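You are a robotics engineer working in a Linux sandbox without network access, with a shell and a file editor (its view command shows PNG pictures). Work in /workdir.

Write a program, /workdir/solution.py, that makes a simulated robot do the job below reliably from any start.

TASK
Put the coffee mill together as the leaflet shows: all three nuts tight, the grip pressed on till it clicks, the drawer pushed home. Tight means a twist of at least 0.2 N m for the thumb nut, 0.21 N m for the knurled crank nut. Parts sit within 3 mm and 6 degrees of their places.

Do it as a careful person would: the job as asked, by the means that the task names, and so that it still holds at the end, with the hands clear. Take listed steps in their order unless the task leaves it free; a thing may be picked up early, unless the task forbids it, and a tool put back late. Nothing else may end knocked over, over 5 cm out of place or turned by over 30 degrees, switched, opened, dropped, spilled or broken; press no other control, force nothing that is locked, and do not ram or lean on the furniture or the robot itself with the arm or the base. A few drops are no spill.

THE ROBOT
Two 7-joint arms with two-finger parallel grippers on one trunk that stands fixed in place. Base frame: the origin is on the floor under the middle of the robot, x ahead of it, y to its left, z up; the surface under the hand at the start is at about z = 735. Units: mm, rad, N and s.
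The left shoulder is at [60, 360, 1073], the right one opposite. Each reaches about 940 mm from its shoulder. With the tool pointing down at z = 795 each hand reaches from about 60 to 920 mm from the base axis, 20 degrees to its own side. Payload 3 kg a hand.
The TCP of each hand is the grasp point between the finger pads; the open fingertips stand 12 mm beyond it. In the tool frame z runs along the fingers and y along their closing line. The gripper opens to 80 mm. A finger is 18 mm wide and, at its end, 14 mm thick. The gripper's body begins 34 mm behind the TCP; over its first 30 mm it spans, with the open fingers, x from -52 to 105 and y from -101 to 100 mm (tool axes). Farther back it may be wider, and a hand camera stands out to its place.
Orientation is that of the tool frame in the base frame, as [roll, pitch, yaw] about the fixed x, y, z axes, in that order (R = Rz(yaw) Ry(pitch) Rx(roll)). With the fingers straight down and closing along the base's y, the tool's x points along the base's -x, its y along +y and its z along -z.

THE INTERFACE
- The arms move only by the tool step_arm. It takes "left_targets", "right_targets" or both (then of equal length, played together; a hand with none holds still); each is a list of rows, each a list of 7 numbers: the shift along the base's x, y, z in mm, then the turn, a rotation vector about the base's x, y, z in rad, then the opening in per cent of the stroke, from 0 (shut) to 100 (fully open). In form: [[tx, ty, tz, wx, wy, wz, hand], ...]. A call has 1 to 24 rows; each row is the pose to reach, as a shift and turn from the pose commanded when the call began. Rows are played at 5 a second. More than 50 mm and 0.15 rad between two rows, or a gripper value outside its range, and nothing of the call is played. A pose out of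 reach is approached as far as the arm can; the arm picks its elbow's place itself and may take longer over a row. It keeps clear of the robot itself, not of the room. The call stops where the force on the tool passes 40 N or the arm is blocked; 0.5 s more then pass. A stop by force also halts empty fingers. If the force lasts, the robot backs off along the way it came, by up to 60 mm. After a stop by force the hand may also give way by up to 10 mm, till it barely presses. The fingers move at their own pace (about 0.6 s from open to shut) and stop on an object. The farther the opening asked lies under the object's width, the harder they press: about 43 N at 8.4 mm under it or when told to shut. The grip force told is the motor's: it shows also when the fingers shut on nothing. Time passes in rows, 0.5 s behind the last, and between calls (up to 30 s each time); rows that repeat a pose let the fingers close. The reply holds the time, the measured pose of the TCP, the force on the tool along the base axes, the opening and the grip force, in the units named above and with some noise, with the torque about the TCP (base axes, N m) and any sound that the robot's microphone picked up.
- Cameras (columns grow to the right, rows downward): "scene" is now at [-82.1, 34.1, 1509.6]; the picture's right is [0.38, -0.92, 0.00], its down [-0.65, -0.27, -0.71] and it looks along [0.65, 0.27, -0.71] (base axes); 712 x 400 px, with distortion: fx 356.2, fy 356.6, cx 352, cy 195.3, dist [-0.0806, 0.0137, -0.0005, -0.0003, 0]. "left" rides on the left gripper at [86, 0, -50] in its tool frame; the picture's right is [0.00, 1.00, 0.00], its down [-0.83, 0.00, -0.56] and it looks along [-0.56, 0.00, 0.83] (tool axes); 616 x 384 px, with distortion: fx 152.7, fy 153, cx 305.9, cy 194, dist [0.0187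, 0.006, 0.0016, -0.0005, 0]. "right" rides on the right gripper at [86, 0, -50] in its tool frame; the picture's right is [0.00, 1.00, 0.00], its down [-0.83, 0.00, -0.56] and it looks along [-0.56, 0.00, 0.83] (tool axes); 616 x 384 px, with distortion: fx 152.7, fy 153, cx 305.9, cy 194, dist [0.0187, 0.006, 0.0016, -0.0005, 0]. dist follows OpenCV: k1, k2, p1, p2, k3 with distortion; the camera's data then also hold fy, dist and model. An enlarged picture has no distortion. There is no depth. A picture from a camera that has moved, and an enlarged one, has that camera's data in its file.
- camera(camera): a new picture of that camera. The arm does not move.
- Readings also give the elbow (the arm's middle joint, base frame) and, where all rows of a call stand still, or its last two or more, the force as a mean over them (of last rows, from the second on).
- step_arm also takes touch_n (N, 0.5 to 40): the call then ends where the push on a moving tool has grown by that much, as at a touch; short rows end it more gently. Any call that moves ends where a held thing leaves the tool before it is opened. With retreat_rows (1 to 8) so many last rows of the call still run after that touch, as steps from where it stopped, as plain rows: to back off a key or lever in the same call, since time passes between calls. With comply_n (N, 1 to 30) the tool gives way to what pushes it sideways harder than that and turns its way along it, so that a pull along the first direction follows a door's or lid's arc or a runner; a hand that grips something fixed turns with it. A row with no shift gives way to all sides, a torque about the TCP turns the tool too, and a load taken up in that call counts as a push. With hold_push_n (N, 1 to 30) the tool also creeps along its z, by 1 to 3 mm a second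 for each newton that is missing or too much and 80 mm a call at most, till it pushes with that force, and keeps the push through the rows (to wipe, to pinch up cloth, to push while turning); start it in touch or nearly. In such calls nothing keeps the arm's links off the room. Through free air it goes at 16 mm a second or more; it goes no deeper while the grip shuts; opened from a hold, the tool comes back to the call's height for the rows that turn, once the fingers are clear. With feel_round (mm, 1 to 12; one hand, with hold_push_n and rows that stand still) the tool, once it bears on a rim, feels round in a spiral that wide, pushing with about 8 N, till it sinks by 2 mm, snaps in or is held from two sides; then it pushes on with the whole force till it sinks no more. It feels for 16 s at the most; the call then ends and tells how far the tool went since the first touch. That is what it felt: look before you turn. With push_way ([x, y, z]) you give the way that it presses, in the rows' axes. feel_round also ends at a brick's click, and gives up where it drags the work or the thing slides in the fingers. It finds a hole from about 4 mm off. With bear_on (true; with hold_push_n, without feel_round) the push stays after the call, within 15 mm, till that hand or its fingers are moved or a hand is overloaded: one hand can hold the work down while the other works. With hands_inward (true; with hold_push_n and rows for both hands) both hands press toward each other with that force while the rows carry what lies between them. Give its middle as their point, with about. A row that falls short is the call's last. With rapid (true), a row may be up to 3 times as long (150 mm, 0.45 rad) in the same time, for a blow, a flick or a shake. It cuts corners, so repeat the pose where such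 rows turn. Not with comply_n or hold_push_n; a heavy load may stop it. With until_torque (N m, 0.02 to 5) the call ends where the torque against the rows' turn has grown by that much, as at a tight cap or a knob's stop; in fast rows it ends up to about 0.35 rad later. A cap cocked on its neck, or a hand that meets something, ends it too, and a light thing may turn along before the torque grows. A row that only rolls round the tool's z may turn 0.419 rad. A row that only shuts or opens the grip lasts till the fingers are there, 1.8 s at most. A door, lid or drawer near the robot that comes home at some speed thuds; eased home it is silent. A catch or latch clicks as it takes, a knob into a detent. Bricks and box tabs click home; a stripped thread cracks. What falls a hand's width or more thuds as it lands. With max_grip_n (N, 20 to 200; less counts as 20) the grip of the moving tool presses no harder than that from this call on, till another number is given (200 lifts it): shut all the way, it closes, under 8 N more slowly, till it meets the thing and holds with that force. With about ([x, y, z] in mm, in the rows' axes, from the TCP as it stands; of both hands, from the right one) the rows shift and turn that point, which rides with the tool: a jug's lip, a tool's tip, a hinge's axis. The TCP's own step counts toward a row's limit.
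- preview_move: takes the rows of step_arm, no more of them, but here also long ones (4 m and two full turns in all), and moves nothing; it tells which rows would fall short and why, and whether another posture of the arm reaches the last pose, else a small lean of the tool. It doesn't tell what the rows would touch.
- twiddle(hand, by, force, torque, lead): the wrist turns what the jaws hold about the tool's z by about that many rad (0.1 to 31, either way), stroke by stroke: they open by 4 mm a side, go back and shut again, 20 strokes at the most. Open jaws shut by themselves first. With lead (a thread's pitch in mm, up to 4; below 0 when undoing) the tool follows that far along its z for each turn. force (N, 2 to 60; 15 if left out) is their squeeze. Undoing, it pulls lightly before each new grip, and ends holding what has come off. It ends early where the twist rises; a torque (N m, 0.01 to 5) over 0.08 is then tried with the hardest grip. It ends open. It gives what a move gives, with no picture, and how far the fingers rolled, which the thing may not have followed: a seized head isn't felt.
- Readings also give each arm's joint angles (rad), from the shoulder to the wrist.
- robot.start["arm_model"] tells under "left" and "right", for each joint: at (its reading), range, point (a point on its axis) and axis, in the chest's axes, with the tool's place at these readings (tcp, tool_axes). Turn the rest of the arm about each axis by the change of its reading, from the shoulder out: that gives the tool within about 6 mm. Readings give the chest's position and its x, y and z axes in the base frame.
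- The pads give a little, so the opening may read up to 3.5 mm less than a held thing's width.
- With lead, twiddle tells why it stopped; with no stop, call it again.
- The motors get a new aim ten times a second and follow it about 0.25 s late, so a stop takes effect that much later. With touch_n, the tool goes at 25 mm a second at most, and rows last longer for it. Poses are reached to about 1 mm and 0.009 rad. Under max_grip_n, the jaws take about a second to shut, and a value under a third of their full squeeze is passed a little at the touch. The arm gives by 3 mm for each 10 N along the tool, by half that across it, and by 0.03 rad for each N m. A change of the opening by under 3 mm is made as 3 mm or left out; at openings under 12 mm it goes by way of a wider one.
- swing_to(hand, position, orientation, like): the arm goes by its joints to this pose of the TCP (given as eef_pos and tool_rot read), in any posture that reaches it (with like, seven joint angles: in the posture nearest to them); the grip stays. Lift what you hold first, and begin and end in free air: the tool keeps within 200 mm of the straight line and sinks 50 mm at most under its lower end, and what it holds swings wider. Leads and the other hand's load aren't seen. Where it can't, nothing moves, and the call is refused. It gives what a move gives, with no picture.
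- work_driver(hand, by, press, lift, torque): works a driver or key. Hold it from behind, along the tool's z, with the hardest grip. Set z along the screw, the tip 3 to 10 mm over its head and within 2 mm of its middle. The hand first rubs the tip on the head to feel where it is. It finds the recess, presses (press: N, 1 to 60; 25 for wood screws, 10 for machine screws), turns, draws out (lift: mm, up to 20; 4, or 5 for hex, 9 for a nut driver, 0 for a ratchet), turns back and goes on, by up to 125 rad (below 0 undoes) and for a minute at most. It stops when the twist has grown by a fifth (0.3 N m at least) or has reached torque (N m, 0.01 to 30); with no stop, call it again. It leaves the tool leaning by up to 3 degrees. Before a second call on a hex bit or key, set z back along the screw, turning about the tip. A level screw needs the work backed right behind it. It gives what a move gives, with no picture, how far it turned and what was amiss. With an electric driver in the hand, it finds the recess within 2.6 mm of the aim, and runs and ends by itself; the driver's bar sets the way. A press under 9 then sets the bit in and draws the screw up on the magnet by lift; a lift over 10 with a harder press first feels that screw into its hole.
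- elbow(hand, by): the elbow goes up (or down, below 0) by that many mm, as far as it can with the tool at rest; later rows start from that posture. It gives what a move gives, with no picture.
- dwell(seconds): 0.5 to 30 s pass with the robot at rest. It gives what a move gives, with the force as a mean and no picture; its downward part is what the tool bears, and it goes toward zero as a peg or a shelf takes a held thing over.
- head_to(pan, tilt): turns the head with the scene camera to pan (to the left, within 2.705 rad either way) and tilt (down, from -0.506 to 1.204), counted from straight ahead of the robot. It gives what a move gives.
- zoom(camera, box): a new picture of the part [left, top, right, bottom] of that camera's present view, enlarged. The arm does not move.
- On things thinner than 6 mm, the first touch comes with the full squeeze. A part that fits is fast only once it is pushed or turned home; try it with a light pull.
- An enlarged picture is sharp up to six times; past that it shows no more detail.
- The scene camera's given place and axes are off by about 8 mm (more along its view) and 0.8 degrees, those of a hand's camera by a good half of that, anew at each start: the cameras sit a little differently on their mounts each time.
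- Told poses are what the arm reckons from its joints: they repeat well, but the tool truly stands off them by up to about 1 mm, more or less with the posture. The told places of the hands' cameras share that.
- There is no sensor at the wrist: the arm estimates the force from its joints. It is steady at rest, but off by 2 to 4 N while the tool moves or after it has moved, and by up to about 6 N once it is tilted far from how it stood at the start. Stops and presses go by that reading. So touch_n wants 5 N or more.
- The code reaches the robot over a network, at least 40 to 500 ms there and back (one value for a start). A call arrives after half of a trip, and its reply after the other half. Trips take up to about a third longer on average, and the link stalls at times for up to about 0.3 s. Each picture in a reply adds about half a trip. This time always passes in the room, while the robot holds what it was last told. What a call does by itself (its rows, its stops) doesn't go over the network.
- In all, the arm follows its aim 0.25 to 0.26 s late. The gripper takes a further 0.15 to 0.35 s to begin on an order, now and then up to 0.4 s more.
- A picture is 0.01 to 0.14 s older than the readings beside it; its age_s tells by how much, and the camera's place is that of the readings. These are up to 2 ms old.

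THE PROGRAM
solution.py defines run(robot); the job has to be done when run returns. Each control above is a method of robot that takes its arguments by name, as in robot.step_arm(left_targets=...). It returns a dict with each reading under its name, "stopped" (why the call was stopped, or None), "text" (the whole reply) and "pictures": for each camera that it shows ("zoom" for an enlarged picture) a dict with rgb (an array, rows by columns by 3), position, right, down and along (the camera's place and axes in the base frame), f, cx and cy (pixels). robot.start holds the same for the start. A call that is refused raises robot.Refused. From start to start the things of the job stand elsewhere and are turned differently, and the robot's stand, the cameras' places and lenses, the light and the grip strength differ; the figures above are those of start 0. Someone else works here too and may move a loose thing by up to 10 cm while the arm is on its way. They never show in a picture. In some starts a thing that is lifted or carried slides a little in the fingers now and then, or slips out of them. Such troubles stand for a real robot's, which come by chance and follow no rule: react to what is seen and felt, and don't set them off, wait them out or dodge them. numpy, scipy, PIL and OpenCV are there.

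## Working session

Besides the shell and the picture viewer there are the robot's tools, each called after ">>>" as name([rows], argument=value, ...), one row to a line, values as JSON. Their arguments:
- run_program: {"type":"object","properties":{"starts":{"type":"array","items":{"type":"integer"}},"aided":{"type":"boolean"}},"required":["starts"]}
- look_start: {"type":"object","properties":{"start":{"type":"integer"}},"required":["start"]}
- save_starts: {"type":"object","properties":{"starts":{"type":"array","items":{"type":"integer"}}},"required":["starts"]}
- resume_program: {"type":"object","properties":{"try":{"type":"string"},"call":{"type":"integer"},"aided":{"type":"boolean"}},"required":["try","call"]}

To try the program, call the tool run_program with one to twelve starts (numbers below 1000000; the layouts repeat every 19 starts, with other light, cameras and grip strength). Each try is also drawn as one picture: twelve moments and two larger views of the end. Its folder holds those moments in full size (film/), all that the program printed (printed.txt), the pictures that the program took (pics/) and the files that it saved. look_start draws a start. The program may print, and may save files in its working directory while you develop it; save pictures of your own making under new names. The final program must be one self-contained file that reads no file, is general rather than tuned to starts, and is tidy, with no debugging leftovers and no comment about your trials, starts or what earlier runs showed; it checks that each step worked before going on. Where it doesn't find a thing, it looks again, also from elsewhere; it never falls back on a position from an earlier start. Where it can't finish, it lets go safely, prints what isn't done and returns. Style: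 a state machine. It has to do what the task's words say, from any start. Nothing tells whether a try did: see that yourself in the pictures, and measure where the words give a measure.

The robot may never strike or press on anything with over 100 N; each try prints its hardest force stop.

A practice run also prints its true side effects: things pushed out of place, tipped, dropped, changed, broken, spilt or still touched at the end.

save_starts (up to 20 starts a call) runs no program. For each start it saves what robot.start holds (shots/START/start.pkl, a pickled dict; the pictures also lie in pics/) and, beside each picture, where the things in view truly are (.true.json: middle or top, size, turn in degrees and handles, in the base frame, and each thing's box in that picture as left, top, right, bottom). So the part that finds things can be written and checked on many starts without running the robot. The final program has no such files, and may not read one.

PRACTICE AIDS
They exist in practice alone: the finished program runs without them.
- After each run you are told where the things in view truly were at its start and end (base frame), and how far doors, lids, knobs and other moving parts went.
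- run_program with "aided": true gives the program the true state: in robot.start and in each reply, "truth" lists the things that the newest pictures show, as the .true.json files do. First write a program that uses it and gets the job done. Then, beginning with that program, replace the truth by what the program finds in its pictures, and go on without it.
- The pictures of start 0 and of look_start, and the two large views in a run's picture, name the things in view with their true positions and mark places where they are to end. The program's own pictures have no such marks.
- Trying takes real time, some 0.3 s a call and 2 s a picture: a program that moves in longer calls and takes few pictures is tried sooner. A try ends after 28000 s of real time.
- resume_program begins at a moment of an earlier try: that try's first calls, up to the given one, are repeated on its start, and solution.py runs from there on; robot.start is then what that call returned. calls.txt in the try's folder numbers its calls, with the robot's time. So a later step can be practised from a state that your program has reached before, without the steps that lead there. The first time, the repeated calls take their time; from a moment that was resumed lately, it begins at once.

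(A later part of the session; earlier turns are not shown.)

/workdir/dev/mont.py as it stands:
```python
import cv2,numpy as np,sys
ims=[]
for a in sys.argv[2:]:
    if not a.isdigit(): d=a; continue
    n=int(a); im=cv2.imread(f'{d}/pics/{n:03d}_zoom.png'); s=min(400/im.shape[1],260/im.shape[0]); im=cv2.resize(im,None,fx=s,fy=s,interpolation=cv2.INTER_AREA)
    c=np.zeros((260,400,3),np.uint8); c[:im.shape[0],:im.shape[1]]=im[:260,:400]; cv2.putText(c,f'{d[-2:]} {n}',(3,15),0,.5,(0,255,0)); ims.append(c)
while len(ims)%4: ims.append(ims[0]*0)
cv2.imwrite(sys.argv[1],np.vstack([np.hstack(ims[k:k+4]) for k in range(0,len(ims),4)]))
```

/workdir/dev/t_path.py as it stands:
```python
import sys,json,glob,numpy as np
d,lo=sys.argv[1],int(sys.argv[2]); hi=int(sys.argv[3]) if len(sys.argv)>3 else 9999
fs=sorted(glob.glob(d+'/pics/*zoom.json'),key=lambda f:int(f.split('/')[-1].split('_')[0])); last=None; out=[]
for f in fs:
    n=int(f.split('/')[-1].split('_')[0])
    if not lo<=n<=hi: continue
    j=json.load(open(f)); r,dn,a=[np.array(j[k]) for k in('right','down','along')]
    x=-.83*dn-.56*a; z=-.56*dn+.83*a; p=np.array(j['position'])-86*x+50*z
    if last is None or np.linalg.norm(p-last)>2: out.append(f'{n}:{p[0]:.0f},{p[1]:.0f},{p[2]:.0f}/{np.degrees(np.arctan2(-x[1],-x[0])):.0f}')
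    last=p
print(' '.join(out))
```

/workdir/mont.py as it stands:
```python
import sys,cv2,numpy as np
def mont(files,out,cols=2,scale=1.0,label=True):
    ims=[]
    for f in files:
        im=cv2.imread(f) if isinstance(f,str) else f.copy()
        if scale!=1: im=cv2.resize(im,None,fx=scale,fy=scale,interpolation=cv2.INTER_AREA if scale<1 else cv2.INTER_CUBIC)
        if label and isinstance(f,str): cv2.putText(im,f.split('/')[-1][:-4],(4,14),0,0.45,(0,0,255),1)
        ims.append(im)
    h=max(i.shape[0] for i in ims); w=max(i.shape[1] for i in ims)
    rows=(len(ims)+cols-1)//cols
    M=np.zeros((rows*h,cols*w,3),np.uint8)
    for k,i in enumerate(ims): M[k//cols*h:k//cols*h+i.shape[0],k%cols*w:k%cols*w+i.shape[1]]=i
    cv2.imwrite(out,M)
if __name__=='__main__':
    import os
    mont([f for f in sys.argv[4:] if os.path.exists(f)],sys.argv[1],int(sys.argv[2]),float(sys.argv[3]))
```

View /tmp/m.png

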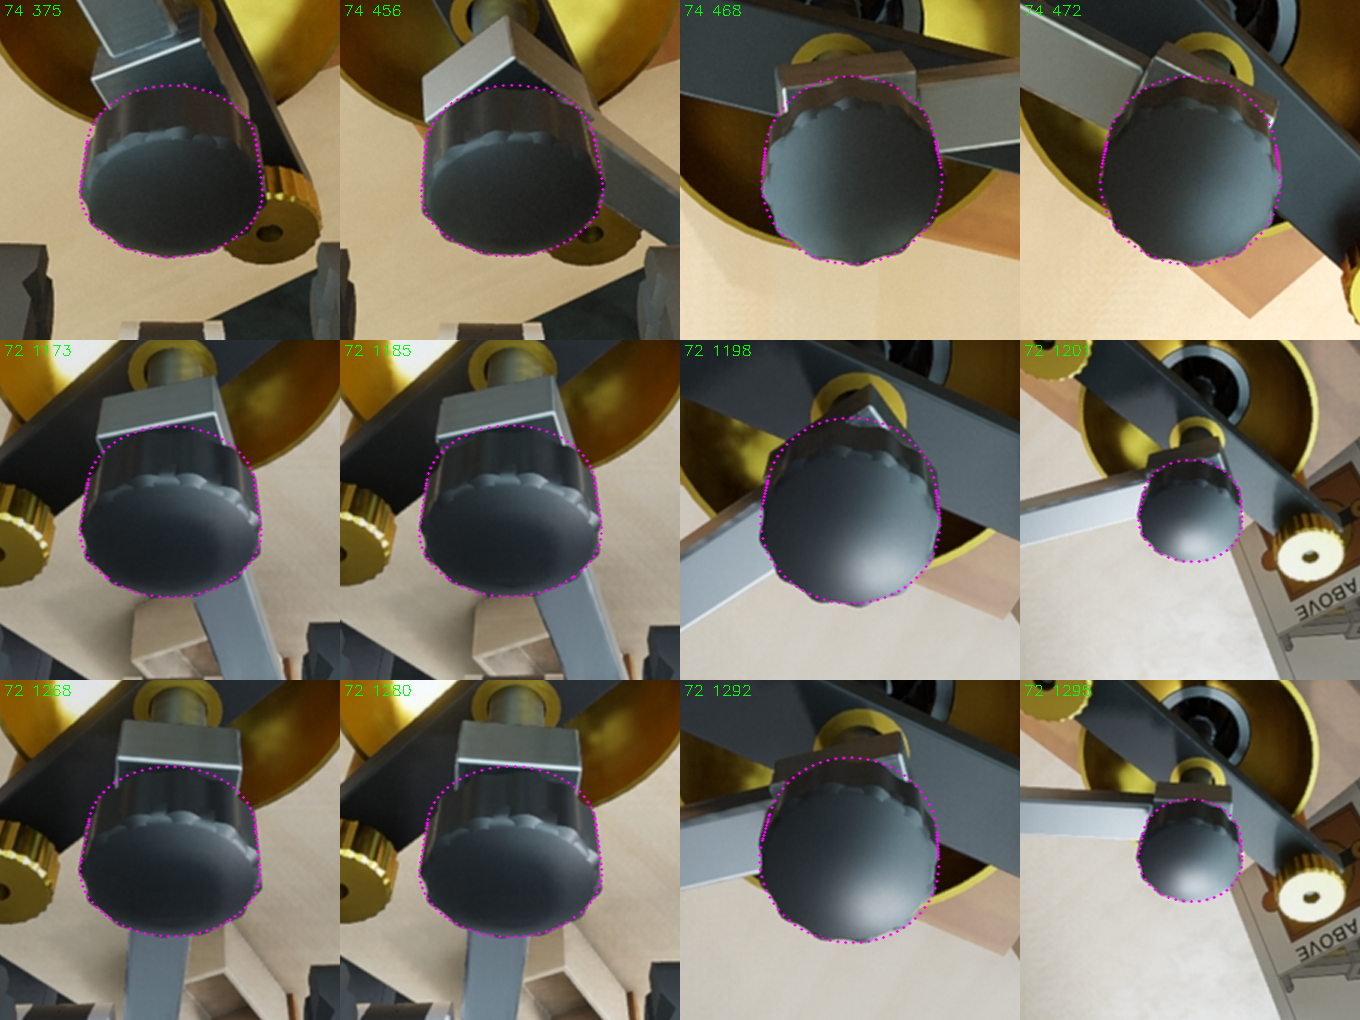

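>>> save_starts(starts=[84,85,86,87,88,89,90,91,92,93,94,68])

```text
shots/84: start.pkl, pics/000_scene.true.json, pics/000_right.true.json, pics/000_left.true.json
shots/85: start.pkl, pics/000_scene.true.json, pics/000_right.true.json, pics/000_left.true.json
shots/86: start.pkl, pics/000_scene.true.json, pics/000_right.true.json, pics/000_left.true.json
shots/87: start.pkl, pics/000_scene.true.json, pics/000_right.true.json, pics/000_left.true.json
shots/88: start.pkl, pics/000_scene.true.json, pics/000_right.true.json, pics/000_left.true.json
shots/89: start.pkl, pics/000_scene.true.json, pics/000_right.true.json, pics/000_left.true.json
shots/90: start.pkl, pics/000_scene.true.json, pics/000_right.true.json, pics/000_left.true.json
shots/91: start.pkl, pics/000_scene.true.json, pics/000_right.true.json, pics/000_left.true.json
shots/92: start.pkl, pics/000_scene.true.json, pics/000_right.true.json, pics/000_left.true.json
shots/93: start.pkl, pics/000_scene.true.json, pics/000_right.true.json, pics/000_left.true.json
shots/94: start.pkl, pics/000_scene.true.json, pics/000_right.true.json, pics/000_left.true.json
shots/68: start.pkl, pics/000_scene.true.json, pics/000_right.true.json, pics/000_left.true.json
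```

```bash
cd /workdir; sed -i 's/n=int(a); im=/n=int(a); import os; n=next(k for k in (n,n-1,n-2,n+1) if os.path.exists(f"{d}\/pics\/{k:03d}_zoom.png")); im=/' dev/mont.py; python3 dev/mont.py /tmp/m.png runs/072_start88 772 800 978 988 1027 1030 1045 1109 runs/072_start91 473 477 487 541 556 567 577 588; ls runs/072_start88/pics | grep zoom.json | sort -n | tail -22 | tr '\n' ' '; sed -i 's/norm(p-last)>2/norm(p-last)>float(os.environ.get("M",2))/; s/import sys,/import os,sys,/' dev/t_path.py; M=-1 python3 dev/t_path.py runs/072_start88 1027
```

```text
1006_zoom.json 1007_zoom.json 1010_zoom.json 1016_zoom.json 1022_zoom.json 1024_zoom.json 1027_zoom.json 1030_zoom.json 1045_zoom.json 1050_zoom.json 1055_zoom.json 1061_zoom.json 1067_zoom.json 1072_zoom.json 1077_zoom.json 1083_zoom.json 1088_zoom.json 1093_zoom.json 1098_zoom.json 1104_zoom.json 1109_zoom.json 1114_zoom.json 1027:574,284,774/51 1030:574,284,805/51 1045:543,28,794/30 1050:540,25,793/30 1055:540,26,794/30 1061:541,26,793/30 1067:540,26,793/30 1072:540,26,793/30 1077:540,26,794/30 1083:541,26,793/31 1088:541,26,794/30 1093:541,26,793/30 1098:540,26,793/30 1104:541,27,794/30 1109:541,25,793/30 1114:541,26,793/30
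```

View /tmp/m.png

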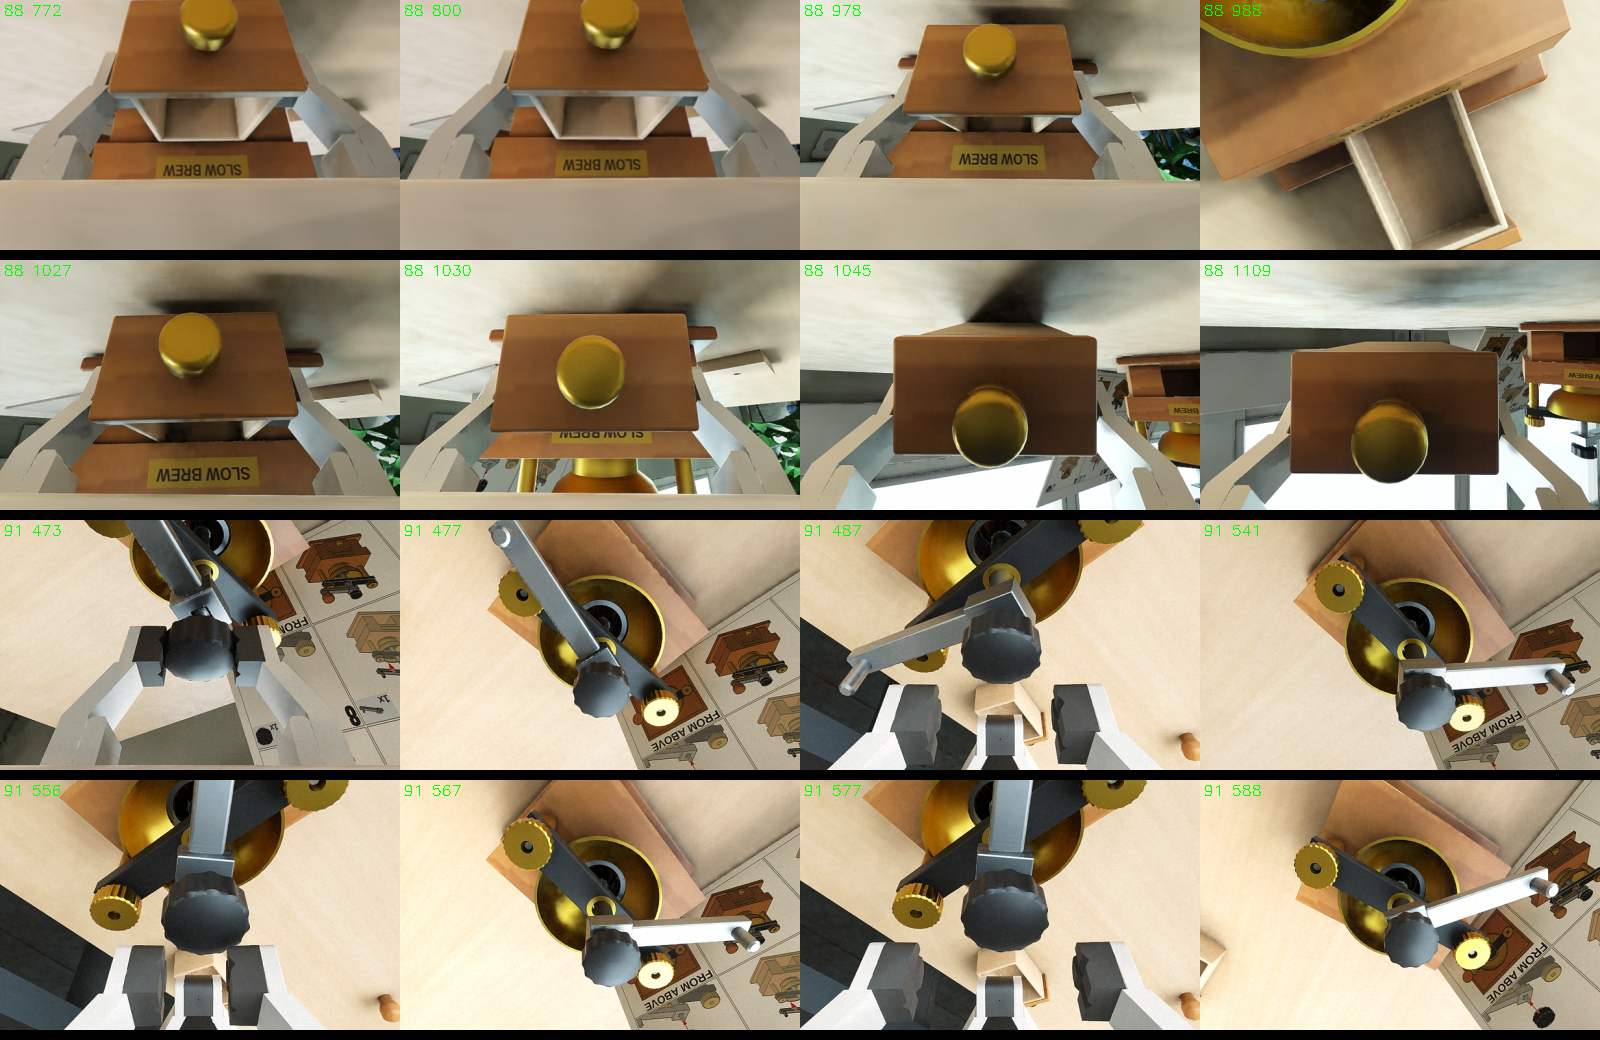

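```bash
cd /workdir; wc -l src/*; cat src/g_job.py
```

```text
   221 src/a_geom.py
    81 src/b_parts.py
   175 src/c_see.py
   280 src/c_zfind.py
   194 src/d_arm.py
    66 src/e_plan.py
   106 src/f_parts.py
   836 src/g_job.py
   189 src/h_states.py
  2148 total


# ---------------------------------------------------------------- planning, looking and handling

IN_HAND = np.array([3, 0.3, 3, 0.02, 0.1, 0.02])
FIXED = (0.15, 0.15, 0.15, 0.002, 0.002, 0.002)
ON_SEAT = (0.7, 0.7, 3, 0.03, 0.03, 0.05)
THREAD_PITCH, STROKE = 1.0, 0.6
STIFF_TWIST, CRANK_TWIST, THUMB_TWIST = 0.13, 0.28, 0.32
KNURL_FLATS, REFUSALS = 28.0, 10
SPINDLE_PLAY = 5.0      # how far aside what rides on the spindle may appear
CRANK_LEVER = 0.085     # m from the spindle to where the helping hand stops the crank


class Lost(Trouble):
    """A thing is not where it was thought to be."""

    def __init__(self, thing, how="is not where it was"):
        super().__init__(f"the {thing.kind} {how}")
        self.thing = thing


class Awry(Trouble):
    """A held part has shifted so far that its pose is not known."""


class Plan(NamedTuple):
    cost: float
    arm: Arm = None
    grasp: Grasp = None
    goal: np.ndarray = None     # the seat, in the frame of what the part sits on, or a place on the table
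    direct: bool = True


def best_of(plans):
    return min([Plan(np.inf), *plans], key=lambda plan: plan.cost)


class Skills:
    def __init__(self, robot):
        self.robot, self.reading = robot, robot.start
        self.arms = [Arm(self, "left"), Arm(self, "right")]
        self.things = {}
        self.top, self.missing, self.snapped = None, [], False

    def call(self, name, **arguments):
        try:
            reply = getattr(self.robot, name)(**arguments)
        except self.robot.Refused as refusal:
            raise Trouble(f"the robot refused: {refusal}")
        if "left_eef_pos" in reply:
            self.reading = reply
        self.snapped |= any(line.startswith("heard") and ("snap" in line or "click" in line) for line in reply["text"].splitlines())
        return reply

    def standing(self, *without):
        """The things whose places are known."""
        return [thing for thing in self.things.values()
                if thing not in without and (thing.on_mill or thing not in self.missing)]

    def cloud(self, *without):
        return np.vstack([thing.cloud for thing in self.standing(*without) if thing.held is None])

    def other(self, arm):
        return self.arms[arm is self.arms[0]]

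    def base(self, part):
        return self.things[STEPS[part.name][0]]

    def park(self, arm):
        arm.cramped = False
        try:
            if arm.off(arm.rest) > 30:
                arm.move(*route(arm, arm.rest, self.cloud()), arm.rest, within=15)
        except Trouble:
            if arm.load or not arm.cramped:
                raise
            arm.swing(arm.rest, REST_JOINTS)

    def travel(self, arm, goal):
        """Takes a hand to a pose, coming down slowly; the other arm gets out of the way first."""
        if "helper" not in self.things:
            self.park(self.other(arm))
            if arm.cramped and not arm.load:
                self.park(arm)
        if arm.off(arm.rest) < 30:
            arm.raise_elbow()
        arm.move(*route(arm, goal, self.cloud()), within=20)
        if arm.off(goal) > 1.5:
            arm.move(goal, pace=12, touch_n=15)

    # ------------------------------------------------------------ planning

    def make_plan(self, part):
        """The best way to fit a part, or else to set it down so that it can be taken up better."""
        cloud, how, known = self.cloud(part), part.handling, {}

        def cost(arm, T, grasp, wider=15, least=3.0, rises=(0, 45, 100)):
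            T, opening = T @ grasp.T, grasp.width + wider
            key = (arm.side, opening, (np.round(T, 2) + 0.0).tobytes())
            if key not in known:
                known[key] = trouble_at(arm, T, opening, cloud, least, rises) + tilt_of(T @ DOWN)
            return known[key]

        def seatings(arm, grasp):
            for turn in ROUND if tipped(part.T) else how.turns:
                seat = STEPS[part.name][1] @ flat(yaw=turn)
                T = self.base(part).T @ seat
                if part.kind == "drawer":
                    yield Plan(cost(arm, T @ flat(y=-DRAWER_CLEAR), grasp)
                               + cost(arm, T @ flat(y=-DRAWER_HELD), grasp, rises=(0, 45)), arm, grasp, seat)
                else:
                    yield Plan(cost(arm, raised(T, max(how.deep, 0) + 3), grasp, 8, 0.2), arm, grasp, seat)

        def rightings(arm, grasp):
            """Ways to set a tipped part down so that it falls upright, or from its head onto its side."""
            for pitch in PITCHES + (0.97,):
                T = grounded(part.shape, hold(pitch=pitch) @ inv(grasp.T), TABLE)
                T = raised(T, max(0, 3.5 - over_table(T @ grasp.T, 0)))
                short = abs(tilt_of(T) - (PI / 2 if tilt_of(part.T) > 2.2 else 0))
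                for spot, yaw in product(spots[:3], ROUND[::2]) if short < (0.65 if part.kind == "crank" else 0.4) else ():
                    goal = flat(*spot, 0, yaw) @ T
                    yield Plan(cost(arm, goal, grasp) + 14 * max(0, short - 0.17), arm, grasp, goal, False)

        def finish(T):
            return best_of(plan._replace(cost=plan.cost + cost(plan.arm, T, plan.grasp)) for plan in endings)

        spots = list(self.free_spots(part, cloud))
        grasps, carries, ways = how.grasps, how.carries, seatings
        if tipped(part.T):
            grasps, carries, ways = part.turning_grasps(), [], seatings if part.kind == "spindle" else rightings
        endings = [plan for plan in (best_of(ways(arm, grasp)) for arm in self.arms for grasp in grasps) if plan.arm]
        best = finish(part.T)
        if best.cost < 9 or not endings or part.kind == "spindle" and not tipped(part.T):
            return best
        takes = [Plan(cost(arm, part.T, grasp) + 3 * (grasp.width < 10), arm, grasp) for arm in self.arms for grasp in grasps + carries]
        takes = sorted((plan for plan in takes if np.isfinite(plan.cost)), key=lambda plan: plan.cost)[:6]
        relay = Plan(np.inf)
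        for spot, yaw in product(spots, ROUND[::2]):
            T = flat(*spot, 0, yaw) @ part.set_on_table(tipped(part.T))
            then = finish(T).cost
            if then < min(relay.cost, best.cost - 3):
                relay = best_of([relay] + [Plan(take.cost + cost(take.arm, T, take.grasp) + then, take.arm, take.grasp, T, False)
                                           for take in takes])
        return relay if relay.arm else best

    def rate_spots(self, part, cloud, spots):
        """How roomy and how handy for both arms places on the table are, and whether the part fits there."""
        radius = np.linalg.norm((part.cloud - part.middle)[:, :2], axis=1).max()
        room = cKDTree(cloud[:, :2]).query(spots)[0] - radius
        tall = cKDTree(cloud[cloud[:, 2] > TABLE + 40, :2]).query(spots)[0]
        edge = inside_by(self.top, spots) - radius
        far = np.max([np.linalg.norm(spots - arm.shoulder[:2], axis=-1) for arm in self.arms], 0)
        score = np.minimum(room, 50) + np.minimum(tall, 130) / 2 + np.minimum(edge, 70) - np.maximum(far, 690) / 3
        return score, (room > 15) & (edge > 15)

    def free_spots(self, part, cloud, count=5):
        (x0, y0), (x1, y1) = self.top.min(0), self.top.max(0)
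        spots = np.stack(np.meshgrid(np.arange(x0, x1, 15), np.arange(y0, y1, 15)), -1).reshape(-1, 2)
        score, fits = self.rate_spots(part, cloud, spots)
        score[~fits] = -np.inf
        while count and np.isfinite(score.max()):
            spot, count = spots[score.argmax()], count - 1
            score[np.linalg.norm(spots - spot, axis=1) < 80] = -np.inf
            yield spot

    def topple_plan(self, part):
        """The best stroke of the shut fingertips that tips a part over towards its foot."""
        others, cloud, points, plans = self.cloud(part), self.cloud(), part.cloud, []
        across, centre = part.T[:3, np.ptp(part.shape.ends, axis=0)[:2].argmin()], points.mean(0)
        for way in unit(np.array([-part.T[:3, 2]] if tilt_of(part.T) < 2.2 else [across, -across]) * (1, 1, 0)):
            hinge, ahead = np.cross((0, 0, 1), way), (points - centre) @ way
            band = abs((points - centre) @ hinge) < 9
            top, foot = points[band, 2].max(), ahead[points[:, 2] < points[:, 2].min() + 1.5].max()
            height = top - 0.15 * (top - TABLE)
            contact = np.r_[(centre + way * ahead[band & (points[:, 2] > height)].min())[:2], height]
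            pivot = flat(*(centre + way * foot)[:2], TABLE)
            swept = np.vstack([apply(about(pivot, share * min(tilt_of(part.T), PI / 2) * hinge), points) for share in (0.4, 0.7, 1)])
            if (cKDTree(others).query(swept)[0] < 2.5).mean() > 0.005 or inside_by(self.top, swept).min() < 0:
                continue
            angles = np.linspace(0, np.arctan2(foot, centre[2] - TABLE) + 0.45, 4)
            path = [contact - 12 * way] + [apply(about(pivot, angle * hinge), contact) for angle in angles]
            for arm, yaw, pitch in product(self.arms, ROUND[::6] + np.arctan2(way[1], way[0]), PITCHES):
                hand = hold(yaw=yaw, pitch=pitch)
                stroke = [pose(point - fingertips(hand, way - (0, 0, 1))) @ hand for point in path]
                plans.append(Plan(trouble_at(arm, stroke[0], 0, cloud, 2) + trouble_at(arm, stroke[-1], 0, others, 2, (0, 45))
                                  + 2 * abs(pitch) + 2 * abs(hand[:3, 1] @ way), arm, goal=stroke))
        return best_of(plans)

    def shove_plan(self, part):
        """The best stroke of the shut fingertips that pushes a hemmed-in part towards open table."""
        others, cloud, points, middle = self.cloud(part), self.cloud(), part.cloud[:, :2], part.middle[:2]
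        tree, plans, steps = cKDTree(others[:, :2]), [], np.arange(0, 130, 10)
        for heading in ROUND:
            way, side = rot((0, 0, heading))[:2, :2].T
            path = points + way * steps[:, None, None]
            edge, brushes = inside_by(self.top, path).min(1), np.cumsum((tree.query(path)[0] < 3).mean(1))
            worth = self.rate_spots(part, others, middle + way * steps[:, None])[0]
            gain = np.where((edge >= min(20, edge[0])) & (brushes < 0.6), (worth - worth[0]) / 5 - 6 * brushes, 0)
            behind = ((points - middle)[abs((points - middle) @ side) < 12] @ way).min() - 21
            for arm, yaw, pitch in product(self.arms, ROUND[::2], PITCHES) if gain.max() > 0 else ():
                start = hold(*middle + behind * way, TABLE + 17, yaw, pitch)
                cost = trouble_at(arm, start, 0, cloud, 2)
                for k in range(3, len(steps), 3) if np.isfinite(cost) else ():
                    end = flat(*(steps[k] + 10) * way) @ start
                    if gain[k] <= 0 or not np.isfinite(trouble_at(arm, end, 0, others, 2, (0,))):
                        break
                    plans.append(Plan(cost / 2 - gain[k], arm, goal=(start, end)))
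        return best_of(plans)

    def give_way_plan(self, case):
        """The best stroke of the shut fingertips that pushes the mill away from the part that is wanted."""
        cloud, plans = self.cloud(), []

        def gap(shift):
            return PLINTH.distance(apply(inv(pose(shift) @ case.T), self.part.cloud)).min()

        for heading, far in product(ROUND, (40, 70)) if gap((0, 0, 0)) < 60 else ():
            way = rot((0, 0, heading))[:, 0]
            square, gain = abs(way @ case.T[:3, :2]), gap(far * way) - gap(0 * way)
            if square.max() > 0.85 and gain > 15 and self.slides_freely(far * way[:2]):
                T = pose(far * way) @ case.T
                contact = apply(case.T, (0, 0, DECK - 18)) - way / (square / (73.9, 57.8)).max()
                worth = gain / 8 - self.mill_cost(T)
                for arm, yaw, pitch in product(self.arms, ROUND[::6] + heading, PITCHES):
                    hand = hold(yaw=yaw, pitch=pitch)
                    start, touch, end = (pose(contact + s * way - fingertips(hand, way)) @ hand for s in (-14, 0, far))
                    plans.append(Plan(trouble_at(arm, start, 0, cloud, 2) + strain(arm, end) - worth
                                      + trouble_at(arm, touch, 0, cloud[cloud[:, 2] > TABLE + DECK + 3], 6), arm, goal=(start, end)))
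        return best_of(plans)

    def mill_cost(self, T):
        """How awkward a place for the mill is: for the arms' reach, and for putting the drawer in."""
        near, far = sorted(np.linalg.norm(arm.shoulder[:2] - T[:2, 3]) for arm in self.arms)
        fixed = np.vstack([self.things[name].cloud for name in ("leaflet", "block")])
        front = min(trouble_at(arm, T @ STEPS["drawer"][1] @ flat(y=-DRAWER_CLEAR) @ grasp.T, 72, fixed, 3)
                    for arm in self.arms for grasp in HANDLING["drawer"].grasps)
        return max(0, near - 680) / 8 + max(0, far - 960) / 8 + min(front, 20)

    def slides_freely(self, shift):
        """Whether the mill can be slid that far over the table without meeting anything."""
        case, loose = self.things["case"], self.cloud(*[thing for thing in self.things.values() if thing.on_mill])
        room = [PLINTH.distance(apply(inv(flat(*s * shift) @ case.T), loose)) for s in np.linspace(0, 1, 9)]
        return (inside_by(self.top, apply(flat(*shift) @ case.T, corners_of(PLINTH))).min() > 10
                and (np.min(room, 0) > np.minimum(12, room[0] - 1)).all())

    def way_down(self, arm):
        """A plan to put the load out of the hand: the spindle into its block, any other part onto the table."""
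        part, cloud = arm.load, self.cloud()
        if part.kind == "spindle":
            places = [raised(self.things["block"].T, BLOCK)]
        else:
            places = [flat(*spot) @ part.set_on_table(tipped(part.T)) for spot in self.free_spots(part, cloud)]
        goals = [about(flat(*middle_of(part.shape, T)), (0, 0, yaw)) @ T for T in places for yaw in ROUND[::2]]
        return best_of(Plan(trouble_at(arm, raised(T, 3) @ inv(part.held), arm.width + 14, cloud, 3), arm, goal=T, direct=False)
                       for T in goals)

    def vantage(self, arms, point, far, earlier=(), side=None):
        """Brings a hand's camera to look at a point from that far, by choice from one side and not as it did earlier."""
        cloud, plans = self.cloud(), []
        for arm, yaw, pitch in product(arms, ROUND[::2], (0, 0.35)):
            T = hold(*point, yaw, pitch) @ flat(far / 6 - 28, 0, -far)
            eye = (T @ arm.mount)[:3, 3]
            hidden = to_segment(cloud, eye, point + 30 * unit(eye - point)).min() < 15
            hidden += 2 * (side is not None and unit(eye - point) @ side < 0.15)
            stale = sum(max(0, 1 - np.linalg.norm(eye - view.T[:3, 3]) / 250) for view in earlier)
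            way = np.linalg.norm((T - arm.T)[:3, 3]) / 400
< truncated lines 279-550 >
...ver(arm.T, TABLE + 230), pace=12)
        self.free_crank(self.other(arm))

    def hover(self, part, grasp, extra=0):
        """The hand's pose over a grasp, with the fingertips just clear of the part."""
        T = part.T @ grasp.T
        return raised(T, part.cloud[:, 2].max() + 18 - T[2, 3] + extra)

    def approach(self, arm, part, grasp):
        """Looks closely at a part and what the hand will pass; returns the view and how far any of them was off."""
        arm.opening = grasp.width + 15
        self.travel(arm, self.hover(part, grasp, 60))
        near = [thing for thing in self.standing(part, self.things["leaflet"]) if not thing.sighted
                and np.delete(gaps(arm, part.T @ grasp.T, arm.opening, thing.cloud), -4).min() < 14]
        before = [thing.cloud for thing in (part, *near)]
        view = self.locate(arm, part)
        for thing in near:
            with suppress(Lost):
                self.locate(arm, thing)
        return view, max(abs(thing.cloud - cloud).max() for thing, cloud in zip((part, *near), before))

    def pick(self, arm, part, grasp, earlier):
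        arm.move(self.hover(part, grasp), pace=12, touch_n=12)
        self.locate(arm, part, [earlier])
        if arm.go(part.T @ grasp.T, pace=5, touch_n=9):
            raise Lost(part, "is not free to be taken")
        arm.jaws(0)
        if abs(arm.width - grasp.width) > 2.5:
            raise Lost(part, "is not between the fingers")
        part.held, part.width, part.share, arm.load = inv(arm.T) @ part.T, arm.width, 0.85, part
        if part.kind != "hopper":
            view = self.portrait(arm, part, part.T)
            T, share = refine(part.shape, part.T, [view], (1, 1, 0.15, 0.01, 0.01, 0.05), pose(part.T[:3, 3]))
            part.held, part.share = inv(arm.T) @ T, max(share, 0.6)
        arm.move(raised(arm.T, 30), pace=10)
        self.check_load(arm)

    def release(self, arm, wider=9):
        part = arm.load
        part.T = arm.T @ part.held
        part.held = arm.load = None
        arm.jaws(arm.width + wider)

    def set_down(self, arm, T):
        part = arm.load
        self.travel(arm, raised(T @ inv(part.held), 25))
        with suppress(Awry):
            self.check_load(arm)
        arm.move(raised(T @ inv(part.held), 10), pace=8, touch_n=12)
        arm.go(raised(T @ inv(part.held), -1.5), pace=2, touch_n=6)
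        self.release(arm, 14)
        part.T = T
        arm.move(raised(arm.T, 60), pace=15)

    def shove(self, arm, thing, stroke):
        arm.opening = 0
        self.travel(arm, stroke[0])
        arm.go(*stroke[1:], pace=4, touch_n=18 if thing.on_mill else 10)
        moved = flat(*(arm.T - stroke[0])[:2, 3]) @ thing.T
        if thing.on_mill:
            self.shift_mill(flat(*-12 * unit((stroke[-1] - stroke[0])[:2, 3])) @ moved)
        else:
            thing.T = moved
        arm.go(pose(10 * unit((stroke[0] - stroke[-1])[:3, 3] * (1, 1, 0))) @ arm.T, pace=10)
        arm.move(raised(arm.T, 50), pace=12)

    def lower(self, arm, seat):
        """Lowers the load onto its seat; where it catches, it is lifted and tried again along a fine spiral."""
        part = arm.load
        base, how, rise = self.base(part), part.handling, part.handling.rise

        def left():
            return (inv(base.T @ seat) @ arm.T @ part.held)[2, 3]

        self.travel(arm, raised(base.T @ seat @ inv(part.held), rise + 1))
        for pecks in (12, 25, 45):
            self.check_load(arm)
            self.sight_seat(arm, part)
            aim = spot = centre = base.T @ seat @ inv(part.held)
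            arm.move(raised(aim, rise), pace=8)
            peck, caught = 0, np.inf
            while peck < pecks:
                arm.go(raised(aim, how.deep), pace=1.6, touch_n=9 if peck % 2 else 6)
                note(f"down {peck}", inv(base.T @ seat) @ arm.T @ part.held)
                if left() < how.drop:
                    break
                if left() < caught - 0.8:
                    peck, caught, centre = 0, left(), spot
                peck += 1
                spot = flat(*0.32 * peck ** 0.5 * rot((0, 0, 2.4 * peck))[0, :2]) @ centre
                aim = about(base.T @ seat, (0, 0, SWAY.get(part.kind, 0) * peck ** 0.5 * (0, 1, -1)[peck % 3])) @ spot
                arm.go(raised(aim, left() + 2.5))
            self.check_load(arm)
            note("seen", inv(base.T @ seat) @ arm.T @ part.held)
            if left() < how.drop and tilt_of(part.T) < 0.08:
                return
            rise = min(how.rise, left() + 8)
            arm.move(raised(arm.T, rise - left()), pace=5)
        raise Trouble(f"the {part.kind} does not go onto its seat")

    def slide_in(self, arm, seat):
        """Sets the drawer's back end into the case's opening and slides it part of the way in."""
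        part, case = arm.load, self.things["case"]

        def out(far, high=1.0):
            return case.T @ seat @ flat(0, -far, high) @ inv(part.held)

        self.travel(arm, out(DRAWER_CLEAR, 4))
        for _ in range(4):
            self.check_load(arm)
            self.sight_seat(arm, part)
            arm.move(out(97, 2.5), out(95), pace=8)
            arm.go(out(DRAWER_HELD), pace=3, touch_n=6)
            note("slid", inv(case.T @ seat) @ arm.T @ part.held)
            self.check_load(arm)
            self.sight_seat(arm, part)
            note("seen", inv(case.T @ seat) @ arm.T @ part.held)
            if (inv(case.T @ seat) @ part.T)[1, 3] > -DRAWER_HELD - 10:
                return
            arm.move(out(100), pace=5)
        raise Trouble("the drawer does not go into the case")

    def tighten(self, arm, nut, seat, turn, rounds):
        """Runs a nut down its thread by calls of `turn`, with a look before each, till it sits and is tight."""
        (grasp, width), tight = nut.handling.grasps[0], False
        for _ in range(rounds):
            self.travel(arm, raised(self.base(nut).T @ seat @ grasp, 32))
            left = self.inspect(arm, nut, seat)
            if tight and left < 2.5:
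                return
            arm.opening, goal = width + 12, self.base(nut).T @ seat
            if arm.go(flat(*nut.T[:2, 3] - goal[:2, 3], max(left - 2, 0)) @ goal @ grasp, pace=5, touch_n=9):
                raise Trouble("the hand does not get round the nut")
            tight = turn(arm)
            arm.go(raised(arm.T, 25), pace=12)
        raise Trouble(f"the {nut.kind} nut does not come tight")

    def twiddle(self, arm):
        """Turns a thumb nut by up to three turns; tells whether it came tight."""
        stop = self.call("twiddle", hand=arm.side, by=19.0, force=35, torque=THUMB_TWIST, lead=THREAD_PITCH)["stopped"]
        arm.opening = arm.width
        arm.unwind()
        return "twist" in (stop or "") or "too hard" in (stop or "")

    def stroke(self, arm, middle, stiff_ones):
        """Turns the crank nut by one stroke, so short that the hand stays clear of the helping one, which feels the twist.

        Returns the greatest twist, and whether the nut refused to follow the fingers."""
        helper, wide = self.other(arm), arm.opening
        lever = CRANK_LEVER * unit(np.cross((helper.T - middle)[:3, 3], (0, 0, 1)))
        arm.go(middle @ flat(yaw=-STROKE))
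        arm.jaws(0)
        idle, narrowest, twists, left, refused = helper.force, arm.width, [], 2 * STROKE, False
        while left > 0.05 and not refused:
            if abs(arm.width - HANDLING["knurled"].grasps[0].width) > 2.5:
                raise Trouble("the crank nut is not between the fingers")
            easy = twists and max(twists) < STIFF_TWIST and not stiff_ones
            step = min(left, 0.5 if easy else 0.2 - 0.03 * (stiff_ones % 3))
            stop = arm.go(arm.T @ flat(z=THREAD_PITCH * step / (2 * PI), yaw=step), swing=0.12)
            twists.append((helper.force - idle) @ lever)
            left, narrowest = left - step, min(narrowest, arm.width)
            slipping = not KNURL_FLATS - 0.5 < arm.width < narrowest + 0.45
            refused = bool(stop) or slipping or np.linalg.norm(arm.force[:2]) > 14
            note(f"step {step:.2f} H {twists[-1]:.2f} M {arm.read('wrist_torque')[2]} w {arm.width} F {arm.force} {refused}", inv(middle) @ arm.T)
        arm.jaws(wide)
        return max(twists), refused

    def ratchet(self, stiff, arm):
        """Turns the crank nut up to its next stiff stroke; it is tight once it has refused many, hard ones among them."""
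        middle = arm.T
        for _ in range(12):
            twist, refused = self.stroke(arm, middle, len(stiff))
            if refused or twist > STIFF_TWIST:
                stiff.append((refused, refused and twist > CRANK_TWIST))
                break
            stiff.clear()
        arm.go(middle)
        refusals, hard = np.sum([(0, 0), *stiff], 0)
        return hard >= 4 and refusals + hard >= 2 * REFUSALS

    def crank_stop(self, arm, crank):
        """Where a hand's shut fingertips best stand in the way of the crank's end."""
        yaw, plans = arm.bearing(crank), []
        for aside in (0, -0.35, 0.35):
            if abs(wrap(yaw + aside + PI - yaw_of(crank))) > 0.33:
                place = flat(*crank[:3, 3], yaw + aside) @ flat(-91, 0, 12)
                goal = hold(*place[:3, 3], arm.bearing(place), -0.9)
                plans.append(Plan(strain(arm, goal) + abs(aside), arm, goal=goal))
        return best_of(plans)

    def block_crank(self, arm):
        """Sets a hand as a stop for the crank, so that the spindle cannot turn along with its nut."""
        goal = self.crank_stop(arm, self.things["crank"].T).goal
        if goal is None:
            raise Trouble("the free hand does not reach the crank")
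        self.park(self.other(arm))
        arm.stretch_to(arm.over(goal @ flat(z=-80), TABLE + 340))
        arm.opening = 0
        self.travel(arm, goal @ flat(z=-80))
        self.things["helper"] = Thing("helper", goal)
        arm.move(goal @ flat(z=-25), pace=12)
        arm.move(goal, pace=5, touch_n=12)

    def free_crank(self, arm):
        if "helper" in self.things:
            self.park(self.other(arm))
            arm.move(arm.T @ flat(z=-100), pace=12)
            del self.things["helper"]

    def sight_crank(self, arm):
        """Measures which way the crank points, from over its nut; returns the hand's pose round that nut."""
        crank, nut = self.things["crank"], self.things["knurled"]
        grasp = flat(yaw=arm.bearing(nut.T) + arm.sign * TWIST_MIDDLE) @ nut.handling.grasps[0].T
        self.travel(arm, raised(pose(nut.T[:3, 3]) @ grasp, 70))
        self.sight_mill(arm, nut.T[:3, 3])
        hub = flat(*(self.base(crank).T @ STEPS["crank"][1])[:3, 3])
        view = self.view(arm, hub[:3, 3], 95, crank)
        droops, spread = ((0,), (1, 1, 0.3, 0.004, 0.004, 0.03)) if nut.done else ((0, 0.1), (1, 1, 0.5, 0.01, 0.05, 0.03))
        turns = [about(hub, (0, 0, yaw)) @ about(hub, (0, droop, 0)) for yaw in np.arange(0, 2 * PI, 0.03) for droop in droops]
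        T, share = best_fit(crank.shape, search(crank.shape, hub, [view], XY, 1, 1, turns)[:3], [view], spread)
        if share < 0.45:
            raise Trouble("the crank is not to be seen")
        crank.T = T
        return pose(nut.T[:3, 3]) @ grasp

    def align_crank(self, arm):
        """Turns the crank by its tight nut till it lies along the bridge."""
        case, crank, wide = self.things["case"], self.things["crank"], HANDLING["knurled"].grasps[0].width + 12
        for near in (0.02, 0.02, 0.025, 0.03, 0.04, 0.04, 0.04):
            arm.opening = wide
            middle = self.sight_crank(arm)
            turn = wrap(yaw_of(case.T) - yaw_of(crank.T))
            note(f"crank off {np.degrees(turn):.1f}", crank.T)
            if abs(turn) < near:
                crank.T = flat(*crank.T[:3, 3], yaw_of(crank.T))
                return
            arm.move(raised(middle, 30) @ flat(yaw=turn / 2), pace=12)
            if arm.go(middle @ flat(yaw=turn / 2), pace=5, touch_n=9):
                raise Trouble("the hand does not get round the nut")
            arm.jaws(0)
            arm.go(middle @ flat(yaw=-turn / 2), swing=0.08, until_torque=CRANK_TWIST)
            arm.jaws(wide)
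            arm.go(raised(arm.T, 30), pace=12)
        raise Trouble("the crank does not come to lie along the bridge")

    def drag_mill(self, arm, shift):
        """Slides the mill over the table by its bridge."""
        case = self.things["case"]
        grasp = min((hold(side * 31, 0, SHOULDER + 14.5, (side < 0) * PI) for side in (-1, 1)), key=lambda T: strain(arm, case.T @ T))
        arm.opening = 34
        self.travel(arm, raised(case.T @ grasp, 45))
        self.sight_mill(arm, (case.T @ grasp)[:3, 3])
        if arm.go(case.T @ grasp, pace=5, touch_n=9):
            raise Trouble("the hand does not get round the bridge")
        arm.jaws(0)
        start = arm.T
        arm.go(raised(start, 3), flat(*shift, 3) @ start, flat(*shift) @ start, pace=4)
        note(f"dragged {arm.force}", inv(start) @ arm.T)
        arm.jaws(34)
        self.shift_mill(flat(*(arm.T - start)[:2, 3]) @ case.T)
        arm.move(raised(arm.T, 45), pace=12)
        self.sight_mill(arm, (case.T @ grasp)[:3, 3])

    def press_on(self, arm, grip, seat, grasp):
        """Takes hold of the grip on its pin and presses it down, harder each time, till it clicks."""
        arm.opening = grasp.width + 12
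        self.travel(arm, raised(self.base(grip).T @ seat @ grasp.T, 40))
        left = self.inspect(arm, grip, seat)
        goal = self.base(grip).T @ seat @ grasp.T
        if arm.go(raised(goal, max(left, 0)), pace=5, touch_n=9):
            raise Trouble("the hand does not get round the grip")
        arm.jaws(0)
        for push in (13, 20, 27, 33):
            arm.go(raised(goal, -16), pace=1.2, touch_n=push)
            note(f"pressed {push} {arm.force} {self.snapped}", inv(goal) @ arm.T)
            if self.snapped:
                break
        arm.jaws(grasp.width + 12)
        arm.move(raised(arm.T, 40), pace=12)
        if not self.snapped:
            raise Trouble("the grip does not click")

    def push_home(self, arm, drawer, seat):
        """Pushes on the drawer's knob with the shut fingers till the drawer is in."""
        case = self.things["case"]
        for force in (7, 14, 25):
            home = case.T @ seat
            push = self.pushing_pose(arm, home)
            start = home @ flat(y=-np.linalg.norm((drawer.T - home)[:2, 3]) - 14) @ push
            arm.opening = 0
            self.travel(arm, start)
            arm.go(home @ flat(y=0.3 * force) @ push, pace=4, touch_n=force)
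            note(f"pushed {force}", inv(home) @ arm.T @ inv(push))
            arm.move(start, raised(start, 45), pace=12)
            self.vantage([arm], apply(home, KNOB), 150, side=-home[:3, 1])
            if self.inspect(arm, drawer, seat) < 1.5:
                return
        raise Trouble("the drawer does not go home")
```

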